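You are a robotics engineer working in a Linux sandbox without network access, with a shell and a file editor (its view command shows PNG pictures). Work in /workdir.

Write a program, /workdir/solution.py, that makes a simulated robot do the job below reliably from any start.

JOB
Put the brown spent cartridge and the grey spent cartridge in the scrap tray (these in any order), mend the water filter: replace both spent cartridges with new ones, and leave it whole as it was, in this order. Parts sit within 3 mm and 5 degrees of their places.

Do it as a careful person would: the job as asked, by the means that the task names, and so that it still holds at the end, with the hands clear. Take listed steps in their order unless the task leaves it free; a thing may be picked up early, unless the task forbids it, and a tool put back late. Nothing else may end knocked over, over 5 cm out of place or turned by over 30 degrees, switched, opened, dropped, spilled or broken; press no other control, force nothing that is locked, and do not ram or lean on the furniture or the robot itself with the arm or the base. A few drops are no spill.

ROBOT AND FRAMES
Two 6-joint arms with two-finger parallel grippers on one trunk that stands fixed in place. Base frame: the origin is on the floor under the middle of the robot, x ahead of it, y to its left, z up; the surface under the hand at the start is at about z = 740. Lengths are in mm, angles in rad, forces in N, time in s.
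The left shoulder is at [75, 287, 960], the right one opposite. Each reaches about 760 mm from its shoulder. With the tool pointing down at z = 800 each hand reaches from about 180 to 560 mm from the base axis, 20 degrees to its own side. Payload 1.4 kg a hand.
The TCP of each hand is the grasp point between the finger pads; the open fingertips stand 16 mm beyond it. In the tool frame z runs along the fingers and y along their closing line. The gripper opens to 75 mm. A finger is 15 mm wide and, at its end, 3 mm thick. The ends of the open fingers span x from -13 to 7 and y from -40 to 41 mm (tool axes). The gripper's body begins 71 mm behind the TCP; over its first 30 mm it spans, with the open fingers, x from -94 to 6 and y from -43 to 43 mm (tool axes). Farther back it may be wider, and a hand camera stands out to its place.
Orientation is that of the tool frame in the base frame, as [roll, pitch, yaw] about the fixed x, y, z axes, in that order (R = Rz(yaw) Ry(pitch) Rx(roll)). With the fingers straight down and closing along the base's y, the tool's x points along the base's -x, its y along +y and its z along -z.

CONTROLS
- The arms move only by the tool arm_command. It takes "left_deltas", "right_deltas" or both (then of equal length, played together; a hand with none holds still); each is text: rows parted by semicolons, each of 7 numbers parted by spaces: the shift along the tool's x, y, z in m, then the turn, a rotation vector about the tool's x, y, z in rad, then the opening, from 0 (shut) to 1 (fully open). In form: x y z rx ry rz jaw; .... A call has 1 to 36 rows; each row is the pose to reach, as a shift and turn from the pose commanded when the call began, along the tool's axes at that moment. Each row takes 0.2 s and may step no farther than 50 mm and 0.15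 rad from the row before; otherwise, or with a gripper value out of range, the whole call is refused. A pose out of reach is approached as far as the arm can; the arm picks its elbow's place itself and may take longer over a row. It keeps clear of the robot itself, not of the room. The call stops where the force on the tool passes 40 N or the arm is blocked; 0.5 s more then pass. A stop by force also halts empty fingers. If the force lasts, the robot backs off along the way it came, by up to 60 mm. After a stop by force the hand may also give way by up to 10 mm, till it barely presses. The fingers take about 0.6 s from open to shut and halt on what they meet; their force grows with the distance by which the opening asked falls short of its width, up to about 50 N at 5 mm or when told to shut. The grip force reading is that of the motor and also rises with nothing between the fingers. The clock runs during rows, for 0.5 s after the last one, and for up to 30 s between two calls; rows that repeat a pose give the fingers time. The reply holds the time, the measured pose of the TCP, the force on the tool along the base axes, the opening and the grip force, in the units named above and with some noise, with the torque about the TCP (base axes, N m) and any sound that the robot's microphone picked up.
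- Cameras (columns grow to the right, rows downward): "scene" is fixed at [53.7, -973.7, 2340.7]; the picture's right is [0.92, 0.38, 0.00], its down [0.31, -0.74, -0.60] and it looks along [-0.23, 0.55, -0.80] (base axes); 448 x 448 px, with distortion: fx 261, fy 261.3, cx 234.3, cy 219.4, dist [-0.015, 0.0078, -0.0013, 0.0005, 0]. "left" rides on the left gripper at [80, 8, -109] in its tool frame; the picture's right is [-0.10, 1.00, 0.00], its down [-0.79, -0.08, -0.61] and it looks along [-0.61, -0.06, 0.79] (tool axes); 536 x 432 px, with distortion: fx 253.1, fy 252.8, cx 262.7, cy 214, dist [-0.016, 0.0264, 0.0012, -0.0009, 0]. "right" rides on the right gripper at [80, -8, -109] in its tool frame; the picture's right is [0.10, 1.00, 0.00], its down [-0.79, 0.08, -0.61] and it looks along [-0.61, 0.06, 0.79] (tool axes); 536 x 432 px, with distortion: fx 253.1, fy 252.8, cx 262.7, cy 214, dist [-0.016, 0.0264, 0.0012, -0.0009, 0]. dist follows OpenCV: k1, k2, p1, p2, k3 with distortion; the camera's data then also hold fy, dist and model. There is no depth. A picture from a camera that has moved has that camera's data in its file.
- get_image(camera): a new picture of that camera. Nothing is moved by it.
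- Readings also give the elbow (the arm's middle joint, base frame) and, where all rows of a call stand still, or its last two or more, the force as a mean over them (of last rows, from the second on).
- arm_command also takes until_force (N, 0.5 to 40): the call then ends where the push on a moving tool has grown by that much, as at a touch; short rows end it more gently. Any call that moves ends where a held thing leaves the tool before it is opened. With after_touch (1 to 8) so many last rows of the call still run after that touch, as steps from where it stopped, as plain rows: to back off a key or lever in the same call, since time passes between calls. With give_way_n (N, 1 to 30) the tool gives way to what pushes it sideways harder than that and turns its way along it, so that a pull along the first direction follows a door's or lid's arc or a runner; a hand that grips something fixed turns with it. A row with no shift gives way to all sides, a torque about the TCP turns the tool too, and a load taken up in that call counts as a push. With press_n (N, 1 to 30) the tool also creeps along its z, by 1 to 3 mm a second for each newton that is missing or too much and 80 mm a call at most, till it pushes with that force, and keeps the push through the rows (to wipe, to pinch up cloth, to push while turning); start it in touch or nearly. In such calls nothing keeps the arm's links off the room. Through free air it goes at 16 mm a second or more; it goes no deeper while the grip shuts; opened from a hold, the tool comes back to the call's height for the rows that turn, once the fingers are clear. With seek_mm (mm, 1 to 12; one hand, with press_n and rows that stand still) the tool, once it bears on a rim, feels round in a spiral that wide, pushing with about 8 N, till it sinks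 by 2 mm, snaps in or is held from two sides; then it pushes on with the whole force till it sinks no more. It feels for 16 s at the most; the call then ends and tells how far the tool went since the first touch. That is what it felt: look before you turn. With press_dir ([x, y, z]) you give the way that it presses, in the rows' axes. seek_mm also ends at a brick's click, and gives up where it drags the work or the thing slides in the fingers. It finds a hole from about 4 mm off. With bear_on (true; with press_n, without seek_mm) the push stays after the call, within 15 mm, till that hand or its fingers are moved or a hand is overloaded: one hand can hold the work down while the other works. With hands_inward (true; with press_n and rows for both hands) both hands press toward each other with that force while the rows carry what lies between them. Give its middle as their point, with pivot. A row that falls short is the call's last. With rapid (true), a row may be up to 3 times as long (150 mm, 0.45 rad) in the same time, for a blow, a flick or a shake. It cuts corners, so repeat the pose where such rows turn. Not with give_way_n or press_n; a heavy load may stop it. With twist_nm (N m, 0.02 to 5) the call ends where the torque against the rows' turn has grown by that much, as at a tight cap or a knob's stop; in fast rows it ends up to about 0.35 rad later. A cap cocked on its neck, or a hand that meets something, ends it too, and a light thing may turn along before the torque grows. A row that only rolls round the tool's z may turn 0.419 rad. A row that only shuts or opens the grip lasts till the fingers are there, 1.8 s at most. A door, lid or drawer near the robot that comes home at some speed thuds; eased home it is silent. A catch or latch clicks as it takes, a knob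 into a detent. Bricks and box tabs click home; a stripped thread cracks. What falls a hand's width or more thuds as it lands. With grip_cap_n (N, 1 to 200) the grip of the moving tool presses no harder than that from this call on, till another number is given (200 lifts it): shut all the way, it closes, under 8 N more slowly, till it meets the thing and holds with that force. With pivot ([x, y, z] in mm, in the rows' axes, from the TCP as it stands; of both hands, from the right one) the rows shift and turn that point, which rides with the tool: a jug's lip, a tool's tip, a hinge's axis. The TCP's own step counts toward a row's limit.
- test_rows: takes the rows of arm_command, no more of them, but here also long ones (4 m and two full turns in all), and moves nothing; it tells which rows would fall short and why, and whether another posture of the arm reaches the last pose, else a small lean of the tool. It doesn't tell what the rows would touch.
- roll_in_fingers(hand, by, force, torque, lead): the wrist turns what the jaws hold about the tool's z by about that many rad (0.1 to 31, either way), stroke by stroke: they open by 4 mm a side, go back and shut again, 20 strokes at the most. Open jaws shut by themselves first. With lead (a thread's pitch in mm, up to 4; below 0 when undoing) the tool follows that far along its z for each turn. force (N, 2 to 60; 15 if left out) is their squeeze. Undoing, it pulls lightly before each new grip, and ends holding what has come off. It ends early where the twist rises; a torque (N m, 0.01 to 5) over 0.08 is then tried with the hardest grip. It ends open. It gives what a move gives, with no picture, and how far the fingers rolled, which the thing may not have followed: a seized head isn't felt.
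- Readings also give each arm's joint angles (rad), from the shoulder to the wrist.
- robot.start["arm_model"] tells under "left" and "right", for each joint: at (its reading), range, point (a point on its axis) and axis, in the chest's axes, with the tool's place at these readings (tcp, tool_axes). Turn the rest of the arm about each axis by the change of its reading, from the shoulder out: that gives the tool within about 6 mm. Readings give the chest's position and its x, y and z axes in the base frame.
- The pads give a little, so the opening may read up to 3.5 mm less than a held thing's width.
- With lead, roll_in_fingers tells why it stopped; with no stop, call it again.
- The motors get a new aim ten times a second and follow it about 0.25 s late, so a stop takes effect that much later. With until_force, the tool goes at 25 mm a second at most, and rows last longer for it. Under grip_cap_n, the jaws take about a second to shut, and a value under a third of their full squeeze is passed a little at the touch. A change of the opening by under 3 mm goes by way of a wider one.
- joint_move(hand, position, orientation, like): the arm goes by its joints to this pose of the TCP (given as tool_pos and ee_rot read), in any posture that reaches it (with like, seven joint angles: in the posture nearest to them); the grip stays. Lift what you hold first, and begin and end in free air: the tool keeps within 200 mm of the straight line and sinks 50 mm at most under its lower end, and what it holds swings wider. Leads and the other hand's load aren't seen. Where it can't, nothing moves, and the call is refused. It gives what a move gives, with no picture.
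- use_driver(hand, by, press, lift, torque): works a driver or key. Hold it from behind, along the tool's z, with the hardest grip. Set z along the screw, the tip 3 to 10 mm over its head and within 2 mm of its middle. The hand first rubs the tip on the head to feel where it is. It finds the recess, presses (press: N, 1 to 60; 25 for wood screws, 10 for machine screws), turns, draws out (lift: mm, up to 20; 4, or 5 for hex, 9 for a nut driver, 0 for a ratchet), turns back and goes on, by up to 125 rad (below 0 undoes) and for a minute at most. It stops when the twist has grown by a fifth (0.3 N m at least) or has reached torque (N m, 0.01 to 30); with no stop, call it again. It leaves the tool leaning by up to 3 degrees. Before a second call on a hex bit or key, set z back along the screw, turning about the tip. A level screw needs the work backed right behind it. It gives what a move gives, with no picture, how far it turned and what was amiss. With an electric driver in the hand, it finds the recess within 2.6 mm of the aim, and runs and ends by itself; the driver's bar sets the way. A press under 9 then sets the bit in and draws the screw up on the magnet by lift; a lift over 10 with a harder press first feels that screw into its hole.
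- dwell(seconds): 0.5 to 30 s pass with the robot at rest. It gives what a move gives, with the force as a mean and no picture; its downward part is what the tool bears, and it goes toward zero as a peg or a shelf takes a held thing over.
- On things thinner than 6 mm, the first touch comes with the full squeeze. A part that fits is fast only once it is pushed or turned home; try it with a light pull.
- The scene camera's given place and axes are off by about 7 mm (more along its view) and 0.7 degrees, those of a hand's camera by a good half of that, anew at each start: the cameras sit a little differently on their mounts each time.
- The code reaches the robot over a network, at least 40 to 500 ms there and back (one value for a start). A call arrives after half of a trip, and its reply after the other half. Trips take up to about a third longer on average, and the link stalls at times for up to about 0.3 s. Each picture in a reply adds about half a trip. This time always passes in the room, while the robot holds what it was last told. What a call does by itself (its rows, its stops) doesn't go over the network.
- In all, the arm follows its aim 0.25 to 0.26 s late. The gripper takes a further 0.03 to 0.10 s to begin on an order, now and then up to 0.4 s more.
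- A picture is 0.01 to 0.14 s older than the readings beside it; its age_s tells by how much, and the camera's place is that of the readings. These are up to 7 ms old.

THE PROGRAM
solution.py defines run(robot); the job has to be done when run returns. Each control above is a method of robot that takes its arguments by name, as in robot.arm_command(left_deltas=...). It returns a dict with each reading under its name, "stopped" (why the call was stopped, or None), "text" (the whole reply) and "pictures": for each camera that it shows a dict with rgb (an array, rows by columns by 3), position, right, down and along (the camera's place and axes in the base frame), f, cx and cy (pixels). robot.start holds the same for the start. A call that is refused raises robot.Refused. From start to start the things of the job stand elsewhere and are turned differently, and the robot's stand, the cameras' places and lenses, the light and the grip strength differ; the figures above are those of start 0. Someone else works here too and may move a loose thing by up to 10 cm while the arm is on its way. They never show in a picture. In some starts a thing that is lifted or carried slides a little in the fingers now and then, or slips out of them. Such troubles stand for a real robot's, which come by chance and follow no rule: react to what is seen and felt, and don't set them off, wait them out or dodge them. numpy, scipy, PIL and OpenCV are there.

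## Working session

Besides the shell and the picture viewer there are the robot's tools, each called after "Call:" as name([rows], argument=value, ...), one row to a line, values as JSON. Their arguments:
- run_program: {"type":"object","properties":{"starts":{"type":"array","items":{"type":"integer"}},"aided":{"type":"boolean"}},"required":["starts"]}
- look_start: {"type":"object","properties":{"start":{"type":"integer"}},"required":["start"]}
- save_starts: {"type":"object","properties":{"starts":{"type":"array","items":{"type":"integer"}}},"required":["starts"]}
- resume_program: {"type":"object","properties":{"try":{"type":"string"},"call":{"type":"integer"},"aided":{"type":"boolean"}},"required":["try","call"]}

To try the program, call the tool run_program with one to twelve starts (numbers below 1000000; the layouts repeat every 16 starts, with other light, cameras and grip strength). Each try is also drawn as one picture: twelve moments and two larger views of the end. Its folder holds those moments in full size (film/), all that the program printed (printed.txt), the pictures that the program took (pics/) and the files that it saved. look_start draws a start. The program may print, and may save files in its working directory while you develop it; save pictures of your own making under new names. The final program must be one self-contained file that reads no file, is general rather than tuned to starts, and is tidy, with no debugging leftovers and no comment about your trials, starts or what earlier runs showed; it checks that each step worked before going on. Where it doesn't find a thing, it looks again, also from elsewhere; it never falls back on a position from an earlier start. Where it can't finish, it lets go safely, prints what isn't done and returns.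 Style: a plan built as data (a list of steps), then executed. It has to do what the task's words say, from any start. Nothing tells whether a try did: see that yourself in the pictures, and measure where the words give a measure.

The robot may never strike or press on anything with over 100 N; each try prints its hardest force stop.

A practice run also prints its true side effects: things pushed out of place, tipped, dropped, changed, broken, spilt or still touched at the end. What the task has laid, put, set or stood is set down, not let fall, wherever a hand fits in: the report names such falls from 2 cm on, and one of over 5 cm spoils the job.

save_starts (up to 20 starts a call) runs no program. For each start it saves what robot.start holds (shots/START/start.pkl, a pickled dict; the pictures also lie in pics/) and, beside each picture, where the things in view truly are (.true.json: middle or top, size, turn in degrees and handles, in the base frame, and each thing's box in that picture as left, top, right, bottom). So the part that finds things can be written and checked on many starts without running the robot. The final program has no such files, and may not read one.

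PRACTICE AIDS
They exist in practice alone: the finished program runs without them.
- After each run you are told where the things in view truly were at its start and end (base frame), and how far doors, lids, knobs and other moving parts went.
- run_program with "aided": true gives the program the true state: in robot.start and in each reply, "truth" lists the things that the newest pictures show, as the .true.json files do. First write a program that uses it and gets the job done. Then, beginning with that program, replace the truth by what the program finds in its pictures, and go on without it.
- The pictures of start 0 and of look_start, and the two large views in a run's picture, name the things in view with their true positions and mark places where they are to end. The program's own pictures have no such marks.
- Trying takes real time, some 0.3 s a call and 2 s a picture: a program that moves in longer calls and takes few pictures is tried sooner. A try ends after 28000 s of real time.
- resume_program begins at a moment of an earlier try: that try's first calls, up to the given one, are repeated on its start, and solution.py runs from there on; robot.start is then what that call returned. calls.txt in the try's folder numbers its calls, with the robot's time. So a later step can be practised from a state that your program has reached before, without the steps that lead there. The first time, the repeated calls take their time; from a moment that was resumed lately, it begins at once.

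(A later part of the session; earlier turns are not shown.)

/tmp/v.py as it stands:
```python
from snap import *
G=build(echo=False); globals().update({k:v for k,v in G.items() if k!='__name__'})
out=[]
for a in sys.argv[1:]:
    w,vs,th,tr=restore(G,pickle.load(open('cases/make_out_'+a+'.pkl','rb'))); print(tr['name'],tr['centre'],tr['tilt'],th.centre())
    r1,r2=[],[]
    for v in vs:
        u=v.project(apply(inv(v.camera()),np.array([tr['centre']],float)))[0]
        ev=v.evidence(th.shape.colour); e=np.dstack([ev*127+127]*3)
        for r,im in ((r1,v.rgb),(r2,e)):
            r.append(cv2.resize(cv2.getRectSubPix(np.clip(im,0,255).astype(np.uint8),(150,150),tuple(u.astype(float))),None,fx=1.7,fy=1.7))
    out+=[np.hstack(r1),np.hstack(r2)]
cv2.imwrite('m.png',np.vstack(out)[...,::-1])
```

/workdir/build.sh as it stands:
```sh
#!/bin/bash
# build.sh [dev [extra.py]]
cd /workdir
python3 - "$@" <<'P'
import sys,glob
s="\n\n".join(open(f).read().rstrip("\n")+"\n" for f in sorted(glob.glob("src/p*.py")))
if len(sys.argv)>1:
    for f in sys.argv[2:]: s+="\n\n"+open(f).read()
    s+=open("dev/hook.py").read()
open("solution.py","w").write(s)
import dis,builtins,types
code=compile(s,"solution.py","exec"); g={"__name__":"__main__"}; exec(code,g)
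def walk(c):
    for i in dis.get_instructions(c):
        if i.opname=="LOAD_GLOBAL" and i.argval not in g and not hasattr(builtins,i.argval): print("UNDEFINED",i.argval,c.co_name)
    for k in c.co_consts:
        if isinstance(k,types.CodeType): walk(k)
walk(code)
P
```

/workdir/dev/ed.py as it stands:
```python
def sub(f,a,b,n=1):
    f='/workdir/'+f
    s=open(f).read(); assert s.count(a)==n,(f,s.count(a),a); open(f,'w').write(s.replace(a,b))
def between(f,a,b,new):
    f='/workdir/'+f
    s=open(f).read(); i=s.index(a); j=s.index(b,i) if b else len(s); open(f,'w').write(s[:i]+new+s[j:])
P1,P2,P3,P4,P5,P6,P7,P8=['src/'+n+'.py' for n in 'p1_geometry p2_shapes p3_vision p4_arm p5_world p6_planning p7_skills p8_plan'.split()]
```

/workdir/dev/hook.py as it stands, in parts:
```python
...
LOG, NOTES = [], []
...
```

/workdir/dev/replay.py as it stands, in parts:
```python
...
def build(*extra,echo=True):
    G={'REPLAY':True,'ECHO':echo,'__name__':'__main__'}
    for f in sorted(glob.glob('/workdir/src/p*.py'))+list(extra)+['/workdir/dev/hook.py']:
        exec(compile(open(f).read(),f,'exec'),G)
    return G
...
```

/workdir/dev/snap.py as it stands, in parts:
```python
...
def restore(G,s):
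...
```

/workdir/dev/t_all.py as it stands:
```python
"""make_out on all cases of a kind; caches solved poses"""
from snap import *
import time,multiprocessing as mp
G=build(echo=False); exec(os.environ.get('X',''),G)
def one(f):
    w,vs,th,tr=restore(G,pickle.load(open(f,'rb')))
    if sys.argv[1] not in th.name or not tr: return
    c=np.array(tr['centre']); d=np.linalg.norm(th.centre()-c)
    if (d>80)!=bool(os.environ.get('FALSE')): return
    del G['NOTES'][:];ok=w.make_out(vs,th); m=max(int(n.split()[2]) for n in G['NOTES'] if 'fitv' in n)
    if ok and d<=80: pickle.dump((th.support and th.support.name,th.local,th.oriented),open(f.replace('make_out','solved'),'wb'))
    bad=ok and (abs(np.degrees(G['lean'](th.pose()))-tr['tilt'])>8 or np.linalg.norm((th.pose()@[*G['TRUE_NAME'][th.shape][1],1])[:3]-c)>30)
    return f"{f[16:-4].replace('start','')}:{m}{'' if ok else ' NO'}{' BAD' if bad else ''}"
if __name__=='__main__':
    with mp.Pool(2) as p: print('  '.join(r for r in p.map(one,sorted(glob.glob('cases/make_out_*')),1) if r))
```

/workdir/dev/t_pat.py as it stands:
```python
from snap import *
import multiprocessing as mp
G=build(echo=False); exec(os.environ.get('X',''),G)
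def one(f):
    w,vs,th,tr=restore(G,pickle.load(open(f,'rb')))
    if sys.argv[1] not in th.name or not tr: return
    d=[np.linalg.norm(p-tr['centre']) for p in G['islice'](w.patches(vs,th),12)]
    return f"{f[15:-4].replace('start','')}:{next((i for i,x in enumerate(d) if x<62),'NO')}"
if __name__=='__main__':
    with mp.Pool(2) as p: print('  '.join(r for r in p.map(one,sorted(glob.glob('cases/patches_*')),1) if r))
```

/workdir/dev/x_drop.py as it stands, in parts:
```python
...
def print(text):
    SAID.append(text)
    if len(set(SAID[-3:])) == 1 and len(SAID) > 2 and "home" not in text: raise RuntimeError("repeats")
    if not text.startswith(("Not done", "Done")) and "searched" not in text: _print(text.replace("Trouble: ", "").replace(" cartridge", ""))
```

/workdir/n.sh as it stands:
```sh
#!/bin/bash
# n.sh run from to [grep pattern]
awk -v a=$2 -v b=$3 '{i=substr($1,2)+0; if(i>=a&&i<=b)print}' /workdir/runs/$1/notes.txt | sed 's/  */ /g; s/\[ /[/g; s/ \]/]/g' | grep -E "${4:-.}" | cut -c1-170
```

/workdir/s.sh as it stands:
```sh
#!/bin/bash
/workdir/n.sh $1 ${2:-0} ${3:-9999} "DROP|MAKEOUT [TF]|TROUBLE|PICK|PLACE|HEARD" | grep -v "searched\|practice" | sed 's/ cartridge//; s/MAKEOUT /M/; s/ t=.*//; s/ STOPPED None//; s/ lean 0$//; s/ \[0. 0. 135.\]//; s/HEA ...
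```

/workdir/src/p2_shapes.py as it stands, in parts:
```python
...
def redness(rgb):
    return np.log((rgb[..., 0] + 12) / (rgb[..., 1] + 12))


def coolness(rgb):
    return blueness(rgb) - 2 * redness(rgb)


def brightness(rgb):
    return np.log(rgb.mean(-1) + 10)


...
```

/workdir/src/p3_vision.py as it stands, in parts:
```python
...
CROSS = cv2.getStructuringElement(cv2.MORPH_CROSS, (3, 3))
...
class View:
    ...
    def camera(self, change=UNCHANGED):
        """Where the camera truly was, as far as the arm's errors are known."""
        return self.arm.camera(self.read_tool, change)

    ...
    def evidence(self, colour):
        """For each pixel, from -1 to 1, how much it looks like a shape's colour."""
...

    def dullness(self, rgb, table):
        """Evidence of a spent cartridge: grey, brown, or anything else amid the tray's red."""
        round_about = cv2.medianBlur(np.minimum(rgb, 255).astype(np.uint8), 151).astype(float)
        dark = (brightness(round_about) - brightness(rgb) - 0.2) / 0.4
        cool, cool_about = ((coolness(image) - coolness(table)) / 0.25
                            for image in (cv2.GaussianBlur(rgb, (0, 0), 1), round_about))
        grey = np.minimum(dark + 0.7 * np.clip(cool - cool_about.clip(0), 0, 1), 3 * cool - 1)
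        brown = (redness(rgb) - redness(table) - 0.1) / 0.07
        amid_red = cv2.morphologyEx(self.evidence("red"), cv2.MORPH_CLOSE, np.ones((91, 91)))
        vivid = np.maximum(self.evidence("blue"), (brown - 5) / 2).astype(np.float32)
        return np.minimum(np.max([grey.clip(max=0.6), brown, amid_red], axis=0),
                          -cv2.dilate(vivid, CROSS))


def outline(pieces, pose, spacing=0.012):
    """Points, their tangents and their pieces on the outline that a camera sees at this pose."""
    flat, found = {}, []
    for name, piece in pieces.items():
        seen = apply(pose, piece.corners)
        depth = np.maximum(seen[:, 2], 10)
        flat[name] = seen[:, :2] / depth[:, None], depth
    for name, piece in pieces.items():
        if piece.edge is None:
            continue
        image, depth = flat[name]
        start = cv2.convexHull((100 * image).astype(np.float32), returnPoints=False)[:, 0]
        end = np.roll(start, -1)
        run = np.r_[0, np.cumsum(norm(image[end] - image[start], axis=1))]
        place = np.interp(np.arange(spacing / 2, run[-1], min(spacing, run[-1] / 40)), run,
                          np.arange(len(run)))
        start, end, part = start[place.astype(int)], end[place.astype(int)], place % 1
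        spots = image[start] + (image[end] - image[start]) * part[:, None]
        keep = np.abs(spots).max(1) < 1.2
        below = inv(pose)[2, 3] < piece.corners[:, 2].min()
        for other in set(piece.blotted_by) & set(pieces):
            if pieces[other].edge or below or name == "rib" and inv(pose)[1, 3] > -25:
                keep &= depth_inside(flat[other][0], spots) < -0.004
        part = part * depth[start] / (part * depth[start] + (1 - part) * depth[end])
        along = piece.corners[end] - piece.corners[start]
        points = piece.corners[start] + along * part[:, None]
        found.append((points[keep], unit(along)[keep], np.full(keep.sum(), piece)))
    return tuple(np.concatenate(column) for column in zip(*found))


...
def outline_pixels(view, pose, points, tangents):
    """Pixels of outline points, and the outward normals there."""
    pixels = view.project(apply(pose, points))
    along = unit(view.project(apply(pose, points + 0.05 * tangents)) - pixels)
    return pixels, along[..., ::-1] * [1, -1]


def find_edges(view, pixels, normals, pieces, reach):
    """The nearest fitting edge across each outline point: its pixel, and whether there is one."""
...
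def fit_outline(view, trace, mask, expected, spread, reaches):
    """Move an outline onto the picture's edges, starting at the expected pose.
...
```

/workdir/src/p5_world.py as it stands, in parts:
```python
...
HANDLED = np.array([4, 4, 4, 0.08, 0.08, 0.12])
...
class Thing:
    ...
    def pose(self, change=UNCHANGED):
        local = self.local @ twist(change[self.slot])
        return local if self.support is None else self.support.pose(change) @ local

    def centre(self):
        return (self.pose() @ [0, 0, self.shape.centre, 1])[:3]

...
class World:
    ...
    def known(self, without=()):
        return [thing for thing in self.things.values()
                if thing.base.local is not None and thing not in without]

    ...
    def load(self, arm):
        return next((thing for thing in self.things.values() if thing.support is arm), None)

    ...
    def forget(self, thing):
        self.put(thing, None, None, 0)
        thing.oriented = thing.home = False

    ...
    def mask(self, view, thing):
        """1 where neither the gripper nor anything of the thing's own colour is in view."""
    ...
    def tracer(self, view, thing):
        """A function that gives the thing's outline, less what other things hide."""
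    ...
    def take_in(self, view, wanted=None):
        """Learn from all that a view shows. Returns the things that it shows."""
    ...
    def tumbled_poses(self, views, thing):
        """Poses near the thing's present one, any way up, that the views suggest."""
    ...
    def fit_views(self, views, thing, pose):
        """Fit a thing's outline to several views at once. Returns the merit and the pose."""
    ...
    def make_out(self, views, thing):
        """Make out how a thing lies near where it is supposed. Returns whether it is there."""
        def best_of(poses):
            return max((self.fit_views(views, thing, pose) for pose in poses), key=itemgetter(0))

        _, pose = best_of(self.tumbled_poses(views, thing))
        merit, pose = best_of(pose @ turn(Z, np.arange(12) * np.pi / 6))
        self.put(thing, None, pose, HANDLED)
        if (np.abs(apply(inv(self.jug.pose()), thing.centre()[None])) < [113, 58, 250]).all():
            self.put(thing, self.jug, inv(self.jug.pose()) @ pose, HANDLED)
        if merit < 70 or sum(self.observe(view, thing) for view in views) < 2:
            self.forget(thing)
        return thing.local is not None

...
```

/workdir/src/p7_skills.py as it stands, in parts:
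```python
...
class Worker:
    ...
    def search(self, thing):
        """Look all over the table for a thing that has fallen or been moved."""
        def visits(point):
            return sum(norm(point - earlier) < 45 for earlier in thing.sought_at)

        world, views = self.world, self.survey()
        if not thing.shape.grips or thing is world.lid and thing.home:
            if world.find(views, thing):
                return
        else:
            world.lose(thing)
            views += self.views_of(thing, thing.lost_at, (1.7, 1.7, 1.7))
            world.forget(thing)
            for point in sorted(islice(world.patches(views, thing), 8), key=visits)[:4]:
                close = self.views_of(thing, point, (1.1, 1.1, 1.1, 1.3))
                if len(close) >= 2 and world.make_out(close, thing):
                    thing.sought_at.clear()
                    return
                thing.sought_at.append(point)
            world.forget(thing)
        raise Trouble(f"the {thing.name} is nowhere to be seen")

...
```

View /workdir/dev/m.png

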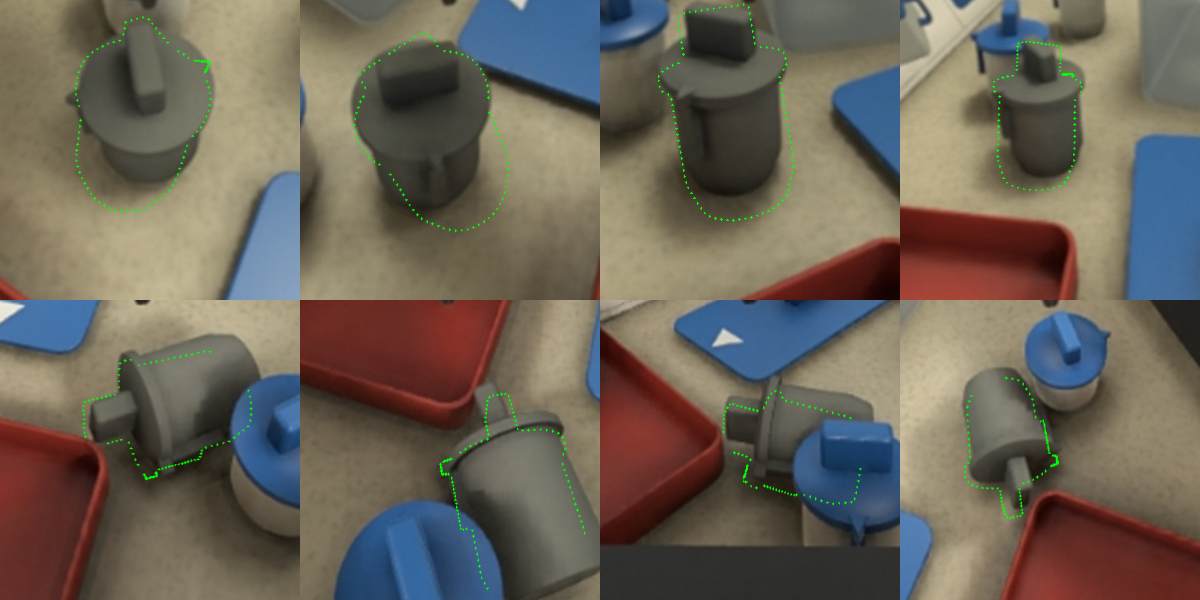

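```bash
cd /workdir/dev && export OMP_NUM_THREADS=1 && cp /tmp/v.py t_ev.py && python3 t_ev.py 040_start14_152 040_start15_144
```

```text
spent cartridge [421.0, -58.0, 865.0] 63 [395. -35. 855.]
spent cartridge [297.0, 137.0, 767.0] 85 [270. 160. 775.]
```

View /workdir/dev/m.png

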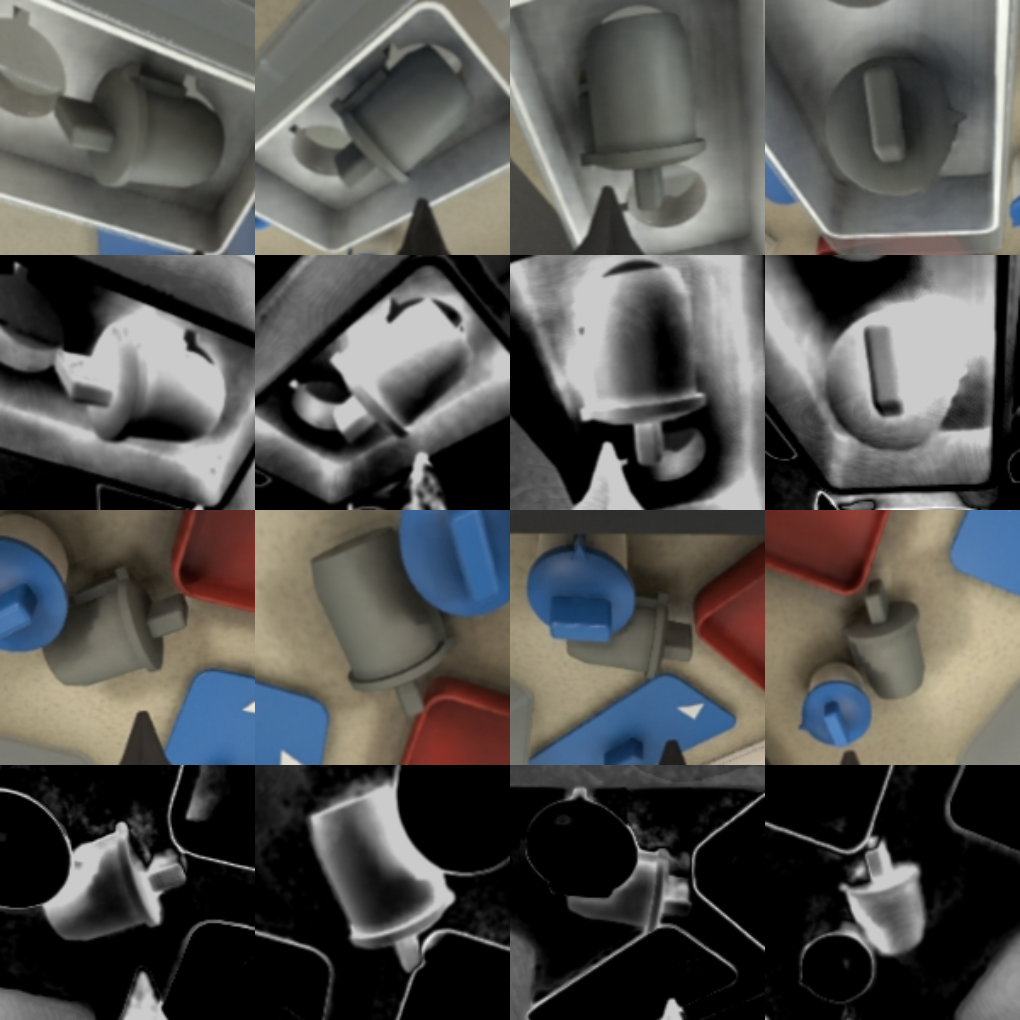

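```bash
cd /workdir/dev && export OMP_NUM_THREADS=1 && cp ../src/p3_vision.py /tmp/p3_old.py && cat > /tmp/e.py <<'EOF'
from ed import *
between(P3,'    def dullness(self, rgb, table):','def outline(','''    def dullness(self, rgb, table):
        """Evidence of a spent cartridge: grey, brown, or anything else amid the tray's red."""
        brown = (redness(rgb) - redness(table) - 0.1) / 0.07
        vivid = np.maximum(self.evidence("blue"), (brown - 5) / 2).astype(np.float32)
        plain = np.where(vivid[..., None] > 0, table, rgb).clip(max=255).astype(np.uint8)
        round_about = cv2.medianBlur(plain, 151).astype(float)
        dark = (brightness(round_about) - brightness(rgb) - 0.2) / 0.4
        cool, cool_about = ((coolness(image) - coolness(table)) / 0.25
                            for image in (cv2.GaussianBlur(rgb, (0, 0), 1), round_about))
        grey = np.minimum(dark + 0.7 * np.clip(cool - cool_about.clip(0), 0, 1), 3 * cool - 1)
        amid_red = cv2.morphologyEx(self.evidence("red"), cv2.MORPH_CLOSE, np.ones((91, 91)))
        return np.minimum(np.max([grey.clip(max=0.6), brown, amid_red], axis=0),
                          -cv2.dilate(vivid, CROSS))


''')
sub(P3,'plain, 151)','plain, 221)')
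EOF
PYTHONPATH=. python3 /tmp/e.py && ../build.sh dev && python3 t_ev.py 040_start14_152 040_start15_144 && time python3 t_all.py spent && time python3 t_pat.py spent
```

```text
spent cartridge [421.0, -58.0, 865.0] 63 [395. -35. 855.]
spent cartridge [297.0, 137.0, 767.0] 85 [270. 160. 775.]
33_17_107:258  33_17_116:262  33_17_156:250  33_17_164:0 NO  33_18_141:297  33_18_94:285  33_21_97:256  34_17_118:159  34_18_115:195  34_18_173:192  34_18_231:152  34_21_167:293  35_10_142:157  35_11_161:158  35_12_160:277  35_9_219:144  35_9_267:171  40_14_152:261  40_15_144:25 NO  40_16_119:195  40_27_113:205  40_41_128:248  40_41_192:266
33_17_147:0  33_17_89:0  33_18_133:0  33_18_85:0  33_21_88:0  34_17_109:0  34_18_106:0  34_18_164:1  34_18_222:0  34_21_111:0  34_21_149:0  34_21_197:0  34_22_104:0  35_10_134:1  35_11_152:1  35_12_151:0  35_9_203:1  35_9_259:0  40_14_144:0  40_15_109:2  40_15_165:5  40_15_221:3  40_16_110:1  40_27_104:0  40_41_120:0  40_41_184:0
real	3m13.763s
user	5m30.348s
sys	0m1.133s

real	0m41.537s
user	1m17.057s
sys	0m2.468s
```

View /workdir/dev/m.png

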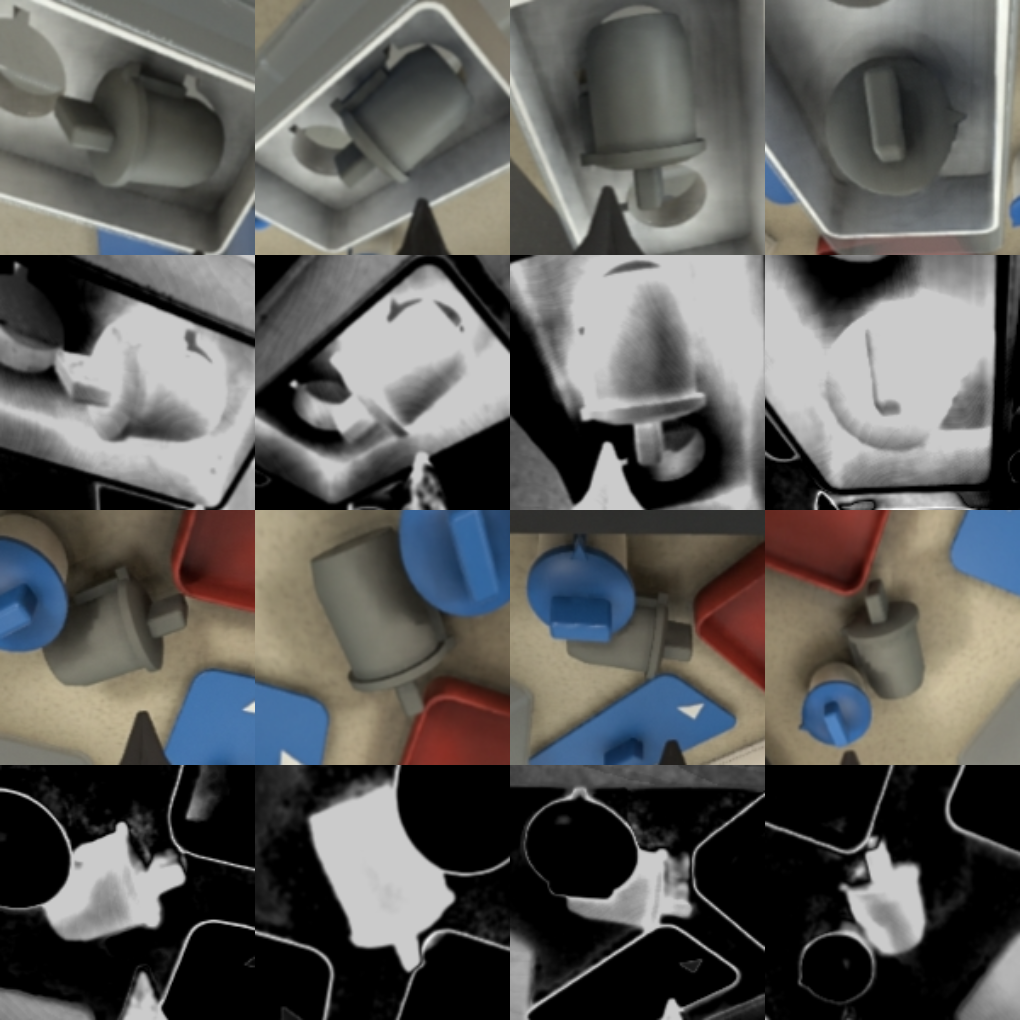

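```bash
cd /workdir/dev && export OMP_NUM_THREADS=1 && cat > t_tmp.py <<'EOF'
from snap import *
G=build(echo=False); globals().update({k:v for k,v in G.items() if k!='__name__'})
w,vs,th,tr=restore(G,pickle.load(open('cases/make_out_'+sys.argv[1]+'.pkl','rb'))); print(tr)
Ps=list(w.tumbled_poses(vs,th)); R=[w.fit_views(vs,th,p) for p in Ps]
for p,(m,q) in list(zip(Ps,R))[:6]: print(m,(p@[0,0,43,1])[:3],10*p[:3,2],10*p[:3,1],'->',(q@[0,0,43,1])[:3],10*q[:3,2],10*q[:3,1])
rows=[]
for P in (Ps[0],R[0][1]):
    r=[]
    for v in vs:
        e=inv(v.camera())@P; tr_=w.tracer(v,th); pts,tg,pc=tr_(e); px,nr=outline_pixels(v,e,pts,tg); ed,fd=find_edges(v,px,nr,pc,5)
        f=fit_outline(v,tr_,w.mask(v,th),e,np.diag(HANDLED**2),(10,5,3,2)); print(v.arm.name,len(f.matched),len(f.visible),f.lopsided,(v.camera()@f.pose@[0,0,43,1])[:3],end=' | ')
        u=px.mean(0).round(); im=cv2.resize(cv2.getRectSubPix(np.clip(v.rgb,0,255).astype(np.uint8),(151,151),tuple(u.astype(float))),None,fx=2,fy=2)
        for p,k in zip((px-u+75.5)*2,fd): cv2.circle(im,tuple(p.astype(int)),1,(0,255,0) if k else (255,0,255),-1)
        r.append(im)
    print(); rows.append(np.hstack(r))
cv2.imwrite('m.png',np.vstack(rows)[...,::-1])
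EOF
python3 t_tmp.py 040_start15_144
```

```text
{'name': 'spent cartridge', 'centre': [297.0, 137.0, 767.0], 'size': [58.0, 64.0, 86.0], 'yaw': -159.0, 'tilt': 85, 'foot_top_z': [730.0, 804.0]}
17 [289.5 134.8 769.1] [ 0.  10.   0.9] [-5.  -0.8  8.6] -> [288.8 133.  770.2] [-0.5  9.8  1.7] [-4.5 -1.7  8.8]
0 [292.2 128.6 774.8] [ 2.4  9.1 -3.4] [5.6 1.6 8.1] -> [293.8 129.4 765.1] [ 2.7  9.3 -2.6] [5.  1.  8.6]
0 [292.3 137.2 779.2] [-0.9  8.6  5. ] [-4.5 -4.8  7.5] -> [290.1 134.8 770.4] [-1.4  9.1  3.9] [-2.9 -4.1  8.6]
0 [287.7 128.7 787.4] [-1.7  3.   9.4] [-8.7 -5.   0. ] -> [290.  121.9 775.5] [-2.3  3.5  9.1] [-8.4 -5.5 -0. ]
0 [288.  130.2 787.4] [-3.3 -0.7  9.4] [-6.9 -6.6 -3. ] -> [291.8 127.8 776.7] [-3.7 -1.3  9.2] [-6.5 -6.7 -3.6]
0 [284.1 139.3 802.4] [-2.4 -9.1 -3.4] [ 4.1 -4.2  8.1] -> [287.3 139.9 796.8] [-2.1 -9.1 -3.5] [ 6.8 -3.9  6.3]
left 29 65 False [287.2 135.1 770.2] | left 22 77 False [289.4 132.9 771.6] | left 35 65 False [293.2 134.  767.7] | left 33 65 False [289.4 137.9 769.8] | 
left 27 63 False [291.3 133.4 764.7] | left 29 79 False [289.4 133.8 771.7] | left 41 65 False [292.1 133.5 768.9] | left 32 56 False [286.4 134.9 771.4] | 
```

View /workdir/dev/m.png

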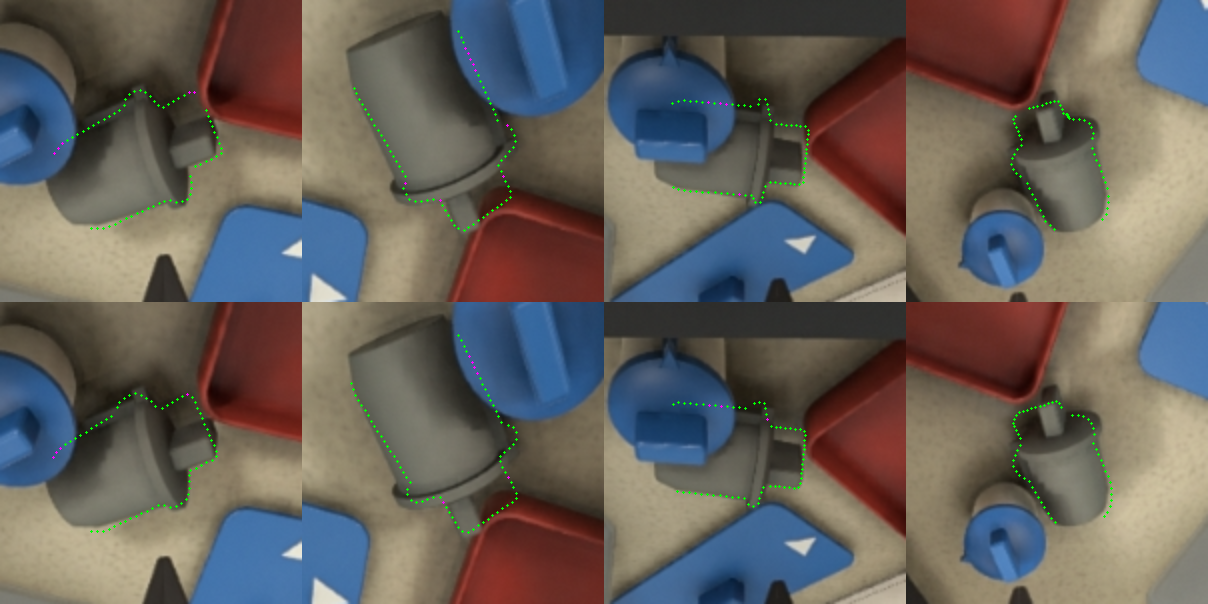

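```bash
cd /workdir/dev && export OMP_NUM_THREADS=1 && cat > /tmp/e.py <<'EOF'
from ed import *
sub(P7,'''            world.forget(thing)
            for point in sorted(''','''            world.forget(thing)
            for view in views:
                world.take_in(view)
            for point in sorted(''')
EOF
PYTHONPATH=. python3 /tmp/e.py && ../build.sh dev && cat > t_tmp.py <<'EOF'
from snap import *
import time
G=build(echo=False); globals().update({k:v for k,v in G.items() if k!='__name__'})
for f in sorted(glob.glob('cases/patches_040*'))+sorted(glob.glob('cases/patches_035*')):
    w,vs,th,tr=restore(G,pickle.load(open(f,'rb'))); del NOTES[:]; t0=time.time()
    b={t:t.centre() for t in w.known()}
    for v in vs: w.take_in(v)
    print(f[14:-4],th.name[:10],'%.0fs'%(time.time()-t0),[(t.name[:10],int(norm(t.centre()-b[t]))) for t in b if norm(t.centre()-b[t])>5],sum('RELOC' in n for n in NOTES),sum(' NO ' in n for n in NOTES),len(NOTES))
EOF
(python3 t_tmp.py > /tmp/o1.txt &) ; timeout 560 env FALSE=1 python3 t_all.py spent; cat /tmp/o1.txt
```

```text
33_17_125:10 NO  33_17_98:0 NO  33_18_103:0 NO  33_18_111:0 NO  33_18_150:0 NO  34_18_123:17 NO  34_18_132:68 NO  34_18_142:0 NO  34_18_182:0 NO  34_18_191:25 NO  34_18_200:0 NO  34_21_119:28 NO  34_21_127:0 NO  34_21_157:0 NO  34_21_176:31 NO  34_21_206:0 NO  34_21_215:0 NO  34_22_112:0 NO  34_22_121:83 BAD  34_22_130:82 BAD  35_9_211:7 NO  35_9_228:0 NO  35_9_237:0 NO  40_15_117:0 NO  40_15_126:37 NO  40_15_135:0 NO  40_15_174:66 NO  40_15_182:0 NO  40_15_191:0 NO  40_15_199:0 NO  40_15_229:0 NO  40_15_237:0 NO  40_15_247:59 NO  40_15_256:0 NO  40_41_137:0 NO  40_41_147:16 NO  40_41_156:0 NO
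040_start14_144 rear spent 3s [] 0 2 33
040_start14_216 first new  2s [] 0 2 25
040_start14_292 first new  4s [] 0 2 51
040_start14_388 second new 3s [] 0 10 34
040_start14_445 second new 3s [] 0 12 46
040_start14_502 second new 2s [] 0 8 27
040_start14_546 second new 2s [] 0 8 40
040_start14_593 second new 2s [] 0 9 30
040_start14_74 lid 4s [] 0 11 40
040_start15_109 rear spent 2s [('first new ', 58)] 1 1 27
040_start15_165 rear spent 2s [('first new ', 57)] 1 2 36
040_start15_221 rear spent 1s [('first new ', 56)] 1 2 24
040_start16_110 rear spent 3s [] 0 1 26
040_start16_209 first new  2s [] 0 2 33
040_start16_293 second new 1s [] 0 4 23
040_start27_104 rear spent 4s [] 0 2 28
040_start27_187 first new  3s [] 0 5 35
040_start41_120 rear spent 4s [] 0 7 49
040_start41_184 rear spent 5s [] 0 8 58
040_start41_260 first new  2s [] 0 4 37
040_start41_363 second new 2s [] 0 10 55
040_start41_415 second new 2s [] 0 8 44
040_start41_523 lid 3s [] 0 15 50
035_start10_134 rear spent 3s [] 0 3 38
035_start10_202 first new  4s [] 0 8 43
035_start10_302 second new 2s [] 0 5 36
035_start10_324 second new 3s [] 0 7 44
035_start10_346 second new 3s [] 0 8 47
035_start10_387 second new 2s [] 0 5 36
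035_start10_409 second new 3s [] 0 8 45
035_start10_431 second new 3s [] 0 9 48
035_start10_64 lid 3s [] 0 9 34
035_start11_152 rear spent 4s [] 0 3 33
035_start11_66 lid 4s [] 0 6 33
035_start12_151 rear spent 5s [] 0 5 40
035_start12_218 first new  6s [('rear spent', 5)] 1 11 48
035_start12_314 second new 3s [] 0 9 39
035_start12_356 second new 2s [] 0 6 35
035_start12_400 second new 5s [] 2 13 47
035_start12_64 lid 4s [] 0 7 39
035_start8_107 lid 5s [] 0 8 45
035_start8_151 lid 3s [] 0 11 45
035_start8_63 lid 4s [('second new', 19)] 1 8 34
035_start9_108 lid 5s [] 0 16 47
035_start9_203 rear spent 3s [] 0 7 33
035_start9_259 rear spent 4s [('first new ', 77)] 1 4 40
035_start9_333 first new  2s [] 0 8 40
035_start9_437 second new 4s [] 0 21 32
035_start9_459 second new 5s [] 0 19 33
035_start9_498 second new 6s [] 0 26 38
035_start9_520 second new 4s [] 0 21 30
035_start9_542 second new 4s [] 0 19 33
```

```bash
cd /workdir/dev && export OMP_NUM_THREADS=1 && python3 t_all.py new; FALSE=1 python3 t_all.py new; python3 t_all.py lid; FALSE=1 python3 t_all.py lid
```

```text
34_17_220:175  34_17_337:258  34_18_299:227  34_18_378:226  34_22_183:151  34_22_315:149  35_10_211:179  35_12_227:199  35_12_322:139  35_12_364:98  35_12_408:135  35_9_342:192  35_9_552:16 NO  40_14_226:101  40_14_301:193  40_14_396:213  40_14_453:193  40_16_217:294  40_16_329:235  40_27_196:171  40_41_268:253  40_41_371:159  40_41_425:167
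40_14_511:0 NO  40_14_518:0 NO  40_14_555:0 NO  40_14_564:0 NO  40_14_601:0 NO  40_14_610:0 NO  40_16_301:0 NO  40_16_310:0 NO  40_16_320:0 NO
34_22_512:760  35_10_73:493  35_11_75:671  35_8_116:156 BAD  35_8_161:143 BAD  35_8_73:223 BAD  35_9_118:692  40_14_82:675  40_41_532:770
35_12_72:536  35_12_80:560
```

```bash
cd /workdir && sed -i 's/if merit < 70 or/if merit < 90 or/' src/p5_world.py && ./build.sh dev dev/x_drop.py
```

```text
(no output)
```

Call:
run_program(starts=[14,15,16,27], aided=true)

```text
start 14: the program ran to its end; ended at 1347 s after 568 calls; force stops 0; side effects: none; picture: runs/041_start14/film.png
truly, at the start (base frame, mm): spent cartridge middle [414.0, -40.0, 828.0], turned -61.0 degrees; scrap tray top [308.0, 293.0, 744.0], turned -45.0 degrees; spent cartridge middle [458.0, -118.0, 828.0], turned -61.0 degrees; filter jug middle [444.0, -88.0, 811.0], turned -61.0 degrees; new cartridge middle [253.0, 59.0, 783.0], turned 163.0 degrees; new cartridge middle [698.0, -163.0, 783.0], turned -2.0 degrees; jug lid middle [432.0, -67.0, 894.0], turned -61.0 degrees; scrap tray middle [308.0, 293.0, 755.0], turned -45.0 degrees
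truly, at the end (base frame, mm): spent cartridge middle [367.0, 305.0, 787.0], turned -91.0 degrees; spent cartridge middle [304.0, 225.0, 787.0], turned -106.0 degrees; filter jug middle [447.0, -92.0, 811.0], turned -61.0 degrees; jug lid middle [435.0, -70.0, 894.0], turned -61.0 degrees; scrap tray middle [308.0, 293.0, 755.0], turned -45.0 degrees
practice drop
the rear spent is nowhere to be seen
practice drop
practice drop
practice drop
stopped in row 7 (left hand): the held thing left the tool; the commanded pose is now the measured one

start 15: the program ran to its end; ended at 1314 s after 563 calls; force stops 0; side effects: none; picture: runs/041_start15/film.png
truly, at the start (base frame, mm): spent cartridge middle [401.0, -52.0, 828.0], turned -52.0 degrees; scrap tray top [308.0, 293.0, 744.0], turned -45.0 degrees; spent cartridge middle [456.0, -124.0, 828.0], turned -52.0 degrees; filter jug middle [438.0, -96.0, 811.0], turned -52.0 degrees; new cartridge middle [280.0, 74.0, 783.0], turned -110.0 degrees; new cartridge middle [620.0, -61.0, 783.0], turned 42.0 degrees; jug lid middle [423.0, -76.0, 894.0], turned -52.0 degrees; scrap tray middle [308.0, 293.0, 755.0], turned -45.0 degrees
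truly, at the end (base frame, mm): spent cartridge middle [365.0, 307.0, 787.0], turned -91.0 degrees; spent cartridge middle [298.0, 236.0, 787.0], turned -29.0 degrees; filter jug middle [452.0, -131.0, 811.0], turned -48.0 degrees; new cartridge middle [411.0, -90.0, 828.0], turned -47.0 degrees; new cartridge middle [472.0, -157.0, 828.0], turned -47.0 degrees; jug lid middle [510.0, 24.0, 758.0], turned -53.0 degrees; scrap tray middle [308.0, 293.0, 755.0], turned -45.0 degrees
practice drop
practice drop
stopped in row 3 (left hand): the arm was blocked (forearm on something outside); the commanded pose is now the measured one
stopped in row 6 (left hand): the arm was blocked; the commanded pose is now the measured one
stopped in row 3 (left hand): the arm was blocked; the commanded pose is now the measured one
the jug has moved
practice drop
practice drop
RuntimeError: repeats

start 16: the program ran to its end; ended at 1058 s after 523 calls; force stops 0; side effects: none; picture: runs/041_start16/film.png
truly, at the start (base frame, mm): scrap tray top [308.0, 294.0, 744.0], turned -45.0 degrees; filter jug middle [438.0, -61.0, 811.0], turned -69.0 degrees; new cartridge middle [732.0, -81.0, 783.0], turned -53.0 degrees; new cartridge middle [617.0, 26.0, 783.0], turned -83.0 degrees; jug lid middle [430.0, -38.0, 894.0], turned -69.0 degrees; scrap tray middle [308.0, 294.0, 755.0], turned -45.0 degrees; leaflet middle [655.0, 307.0, 873.0], turned -53.0 degrees
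truly, at the end (base frame, mm): spent cartridge middle [365.0, 304.0, 787.0], turned -90.0 degrees; scrap tray top [308.0, 293.0, 744.0], turned -45.0 degrees; spent cartridge middle [272.0, 301.0, 787.0], turned 60.0 degrees; filter jug middle [439.0, -61.0, 811.0], turned -69.0 degrees; jug lid middle [430.0, -38.0, 894.0], turned -69.0 degrees; scrap tray middle [308.0, 293.0, 755.0], turned -45.0 degrees
practice drop
practice drop
practice drop
the second new did not go home
practice drop

start 27: the program ran to its end; ended at 1040 s after 488 calls; force stops 0; side effects: none; picture: runs/041_start27/film.png
truly, at the start (base frame, mm): spent cartridge middle [368.0, 51.0, 828.0], turned -52.0 degrees; scrap tray top [308.0, 364.0, 744.0], turned -45.0 degrees; spent cartridge middle [423.0, -20.0, 828.0], turned -52.0 degrees; filter jug middle [405.0, 8.0, 811.0], turned -52.0 degrees; new cartridge middle [649.0, -81.0, 783.0], turned -72.0 degrees; new cartridge middle [583.0, 86.0, 783.0], turned -109.0 degrees; jug lid middle [390.0, 27.0, 894.0], turned -52.0 degrees; scrap tray middle [308.0, 364.0, 755.0], turned -45.0 degrees
truly, at the end (base frame, mm): spent cartridge middle [366.0, 376.0, 787.0], turned -90.0 degrees; spent cartridge middle [294.0, 304.0, 787.0], turned -90.0 degrees; filter jug middle [405.0, 7.0, 811.0], turned -53.0 degrees; jug lid middle [390.0, 27.0, 894.0], turned -53.0 degrees; scrap tray middle [308.0, 364.0, 755.0], turned -45.0 degrees
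practice drop
practice drop
the second new has moved
practice drop
practice drop
```

```bash
cd /workdir && ./s.sh 041_start15 180; echo; ./s.sh 041_start14 100 260
```

```text
[200] MTrue;[203] ^ L first new w52 t110 h68;[206] None STOPPED stopped in row 3 (left hand): the arm was blo;[206] TROUBLE stopped in row 3 (left hand): the arm was blocked ;[209] ^ L first new w52 t110 h68;[218] None STOPPED stopped in row 6 (left hand): the arm was blo;[218] TROUBLE stopped in row 6 (left hand): the arm was blocked;;[221] ^ L first new w52 t110 h68;[226] None STOPPED stopped in row 3 (left hand): the arm was blo;[226] TROUBLE stopped in row 3 (left hand): the arm was blocked;;[229] ^ L first new w52 t110 h68;[239] v L first new None [150. 550. 764.] lean 85;[249] ^ L first new w52 t45 h68;[260] v L first new None [175. 550. 740.];[272] ^ L first new w12 t30 h180;[282] v L first new jug [-32.5 0. 45.];[284] TROUBLE the jug has moved;[285] v L first new jug [-32.5 0. 45.];[300] ^ L second new w32 t50 h90;[310] v L second new None [300. 50. 740.];[311] DROP [340.4 81.9 859.6];[354] MTrue;[356] ^ L second new w52 t50 h175;[367] v L second new None [300. 50. 740.];[375] ^ R second new w12 t30 h180;[389] v R second new jug [57.5 0. 45.];[407] ^ L lid w18 t40 h180;[418] v L lid jug;[419] DROP [436. -47.5 953.9];[460] MTrue;[510] MTrue;[562] MTrue;

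[115] MFalse;[124] MFalse;[134] MFalse;[143] MFalse;[143] TROUBLE the rear spent is nowhere to be seen;[174] MTrue;[176] ^ L rear spent w12 t30 h180;[188] v L rear spent tray [-35. 52. 4.];[201] ^ L first new w34 t30 h-107;[212] v L first new jug [-32.5 0. 45.];[213] DROP [406.9 -32.4 985.1];[247] MTrue;[249] ^ R first new w52 t100 h48;
```

View /workdir/runs/041_start15/film.png

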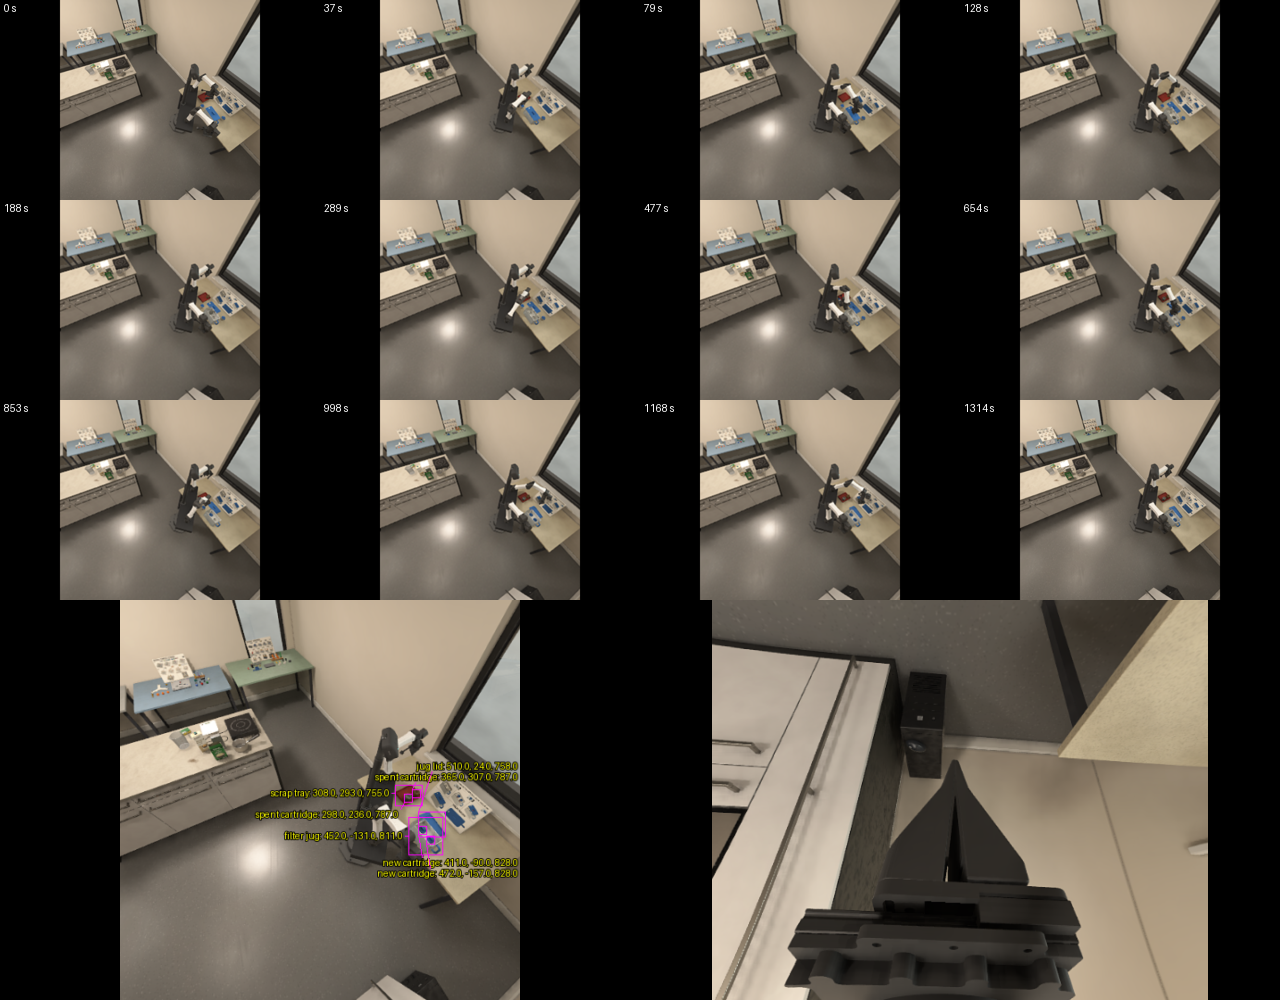

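```bash
cd /workdir && ./n.sh 041_start15 200 240 | grep -v "fitv\|spent\|tray\|lid\|second"; echo ....; ./n.sh 041_start15 460 478 | grep -v "fitv\|spent\|tray\|new"
```

```text
[200] MAKEOUT at [205. 205. 795.] 4
[200] see l 59/60 d310 x1 o0 first new c [219.5 186. 773.4] -144.5 lean 71.9 | err [-9.5 -0. 2.4] 1.5 tilt 71
[200] see l 51/56 d298 x2 o0 first new c [220.2 185.3 773.1] -144.1 lean 71.4 | err [-8.8 -0.7 2.1] 1.9 tilt 71
[200] see l 50/51 d361 x1 o0 first new c [220.1 185. 772.9] -144.1 lean 71.4 | err [-8.9 -1. 1.9] 1.9 tilt 71
[200] see r 33/34 d343 x3 o0 first new c [219.1 185.1 774.1] -144.1 lean 71.5 | err [-9.9 -0.9 3.1] 1.9 tilt 71
[200] MAKEOUT True
[200] TROUBLE the first new cartridge had to be searched for
[200] LOCATE first new cartridge
[203] see l 66/69 d270 x1 o0 first new c [219.1 185.3 773.9] -144.1 lean 71.4 | err [-9.9 -0.7 2.9] 1.9 tilt 71
[203] best_hold 75.8 left 1354
[203] best_hold 36.9 left 885
[203] PICK left first new cartridge w52 tilt 110 head 68 t=449.0
[206] HEARD None STOPPED stopped in row 3 (left hand): the arm was blocked (forearm on something outside); the commanded pose is now the measured one
[206] TROUBLE stopped in row 3 (left hand): the arm was blocked (forearm on something outside); the commanded pose is now the measured one
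[207] LOCATE first new cartridge
[209] see l 66/71 d262 x1 o0 first new c [219.5 185.2 774.2] -144.2 lean 71.3 | err [-9.5 -0.8 3.2] 1.8 tilt 71
[209] best_hold 74.8 left 1353
[209] best_hold 36.8 left 884
[209] PICK left first new cartridge w52 tilt 110 head 68 t=467.7
[211] see l 58/70 d208 x1 o0 first new c [219.8 184.6 774.2] -144.1 lean 71.1 | err [-9.2 -1.4 3.2] 1.9 tilt 71
[217] see l 64/83 d190 x1 o0 first new c [219.6 184.7 774.1] -144.1 lean 71.0 | err [-9.4 -1.3 3.1] 1.9 tilt 71
[218] HEARD None STOPPED stopped in row 6 (left hand): the arm was blocked; the commanded pose is now the measured one
[218] TROUBLE stopped in row 6 (left hand): the arm was blocked; the commanded pose is now the measured one
[219] LOCATE first new cartridge
[221] see l 69/71 d264 x0 o0 first new c [219.6 184.7 774.1] -144.1 lean 71.0 | err [-9.4 -1.3 3.1] 1.9 tilt 71
[221] best_hold 74.5 left 1364
[221] best_hold 36.8 left 881
[221] PICK left first new cartridge w52 tilt 110 head 68 t=493.4
[223] see l 58/75 d201 x1 o0 first new c [219.8 184.5 774.2] -144.1 lean 70.9 | err [-9.2 -1.5 3.2] 1.9 tilt 71
[226] HEARD None STOPPED stopped in row 3 (left hand): the arm was blocked; the commanded pose is now the measured one
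[226] TROUBLE stopped in row 3 (left hand): the arm was blocked; the commanded pose is now the measured one
[227] LOCATE first new cartridge
[229] see l 66/69 d265 x0 o0 first new c [219.8 184.5 774.1] -144.1 lean 70.9 | err [-9.2 -1.5 3.1] 1.9 tilt 71
[229] best_hold 74.6 left 1362
[229] best_hold 36.7 left 880
[229] PICK left first new cartridge w52 tilt 110 head 68 t=513.1
[231] see l 60/76 d198 x1 o0 first new c [219.9 184.4 774.2] -144.1 lean 70.8 | err [-9.1 -1.6 3.2] 1.9 tilt 71
[233] see l 65/84 d181 x1 o0 first new c [220. 184.3 774.2] -144.1 lean 70.8 | err [-9. -1.7 3.2] 1.9 tilt 71
[239] see l 81/93 d159 x0 o0 first new c [220.1 183.6 818.1] -143.4 lean 69.6 | err [-8.9 -1.4 3.1] 2.6 tilt 72
[239] PLACE left first new cartridge None [150. 550. 764.] lean 85
....
[460] MAKEOUT at [495. 40. 755.] 4
[460] see l 170/231 d344 x0 o0 lid [502.3 25.2 773.6] 127.5 lean 1.4 | err [-7.7 1.2 15.6] -179.5 tilt 180
[460] see l 171/277 d296 x2 o0 lid [502.6 25.4 772.8] 127.6 lean 0.6 | err [-7.4 1.4 14.8] -179.4 tilt 180
[460] see l 237/324 d280 x3 o0 lid [502.8 25.7 773.7] 127.6 lean 0.6 | err [-7.2 1.7 15.7] -179.4 tilt 180
[460] see l NO lid [502.8 25.7 773.7] 127.6 lean 0.6 | err [-7.2 1.7 15.7] -179.4 tilt 180
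[460] MAKEOUT True
[460] TROUBLE the lid had to be searched for
[460] LOCATE lid
[462] see l 283/289 d363 x0 o1 jug [448.1 -128.6 810.5] -46.8 lean 1.0 | err [-3.9 2.4 -0.5] 1.2 tilt 0
[462] RELOCATED lid [503. 27.7 773.8] -52.2 lean 0.6 | err [-7. 3.7 15.8] 0.8 tilt 180
[462] see l 142/210 d318 x2 o0 lid [503.1 27.8 773.5] -52.4 lean 0.5 | err [-6.9 3.8 15.5] 0.6 tilt 180
[464] see l 89/139 d423 x1 o1 jug [448.1 -128.6 810.6] -46.8 lean 1.0 | err [-3.9 2.4 -0.4] 1.2 tilt 0
[464] RELOCATED lid [502.3 26. 773.5] 127.6 lean 0.5 | err [-7.7 2. 15.5] -179.4 tilt 180
[464] see l 152/233 d314 x2 o0 lid [502.1 26.2 773.8] 127.5 lean 0.5 | err [-7.9 2.2 15.8] -179.5 tilt 180
[466] see l 132/161 d574 x1 o1 jug [448.1 -128.6 810.6] -46.8 lean 1.0 | err [-3.9 2.4 -0.4] 1.2 tilt 0
[466] see l 108/188 d520 x4 o0 lid [502.7 25.6 773.7] 127.6 lean 0.6 | err [-7.3 1.6 15.7] -179.4 tilt 180
[468] see l 229/317 d274 x1 o0 lid [502.4 25.7 773.9] 127.5 lean 0.6 | err [-7.6 1.7 15.9] -179.5 tilt 180
[470] see l NO jug [448.2 -128.6 810.6] -46.8 lean 1.0 | err [-3.8 2.4 -0.4] 1.2 tilt 0
[470] see l NO lid [502.4 26. 773.8] 127.6 lean 0.6 | err [-7.6 2. 15.8] -179.4 tilt 180
[472] see l NO jug [448.2 -128.7 810.6] -46.8 lean 1.0 | err [-3.8 2.3 -0.4] 1.2 tilt 0
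[472] see l 116/178 d370 x17 o0 lid [502.2 25.7 773.9] 127.5 lean 0.4 | err [-7.8 1.7 15.9] -179.5 tilt 180
[472] SEARCH lid
```

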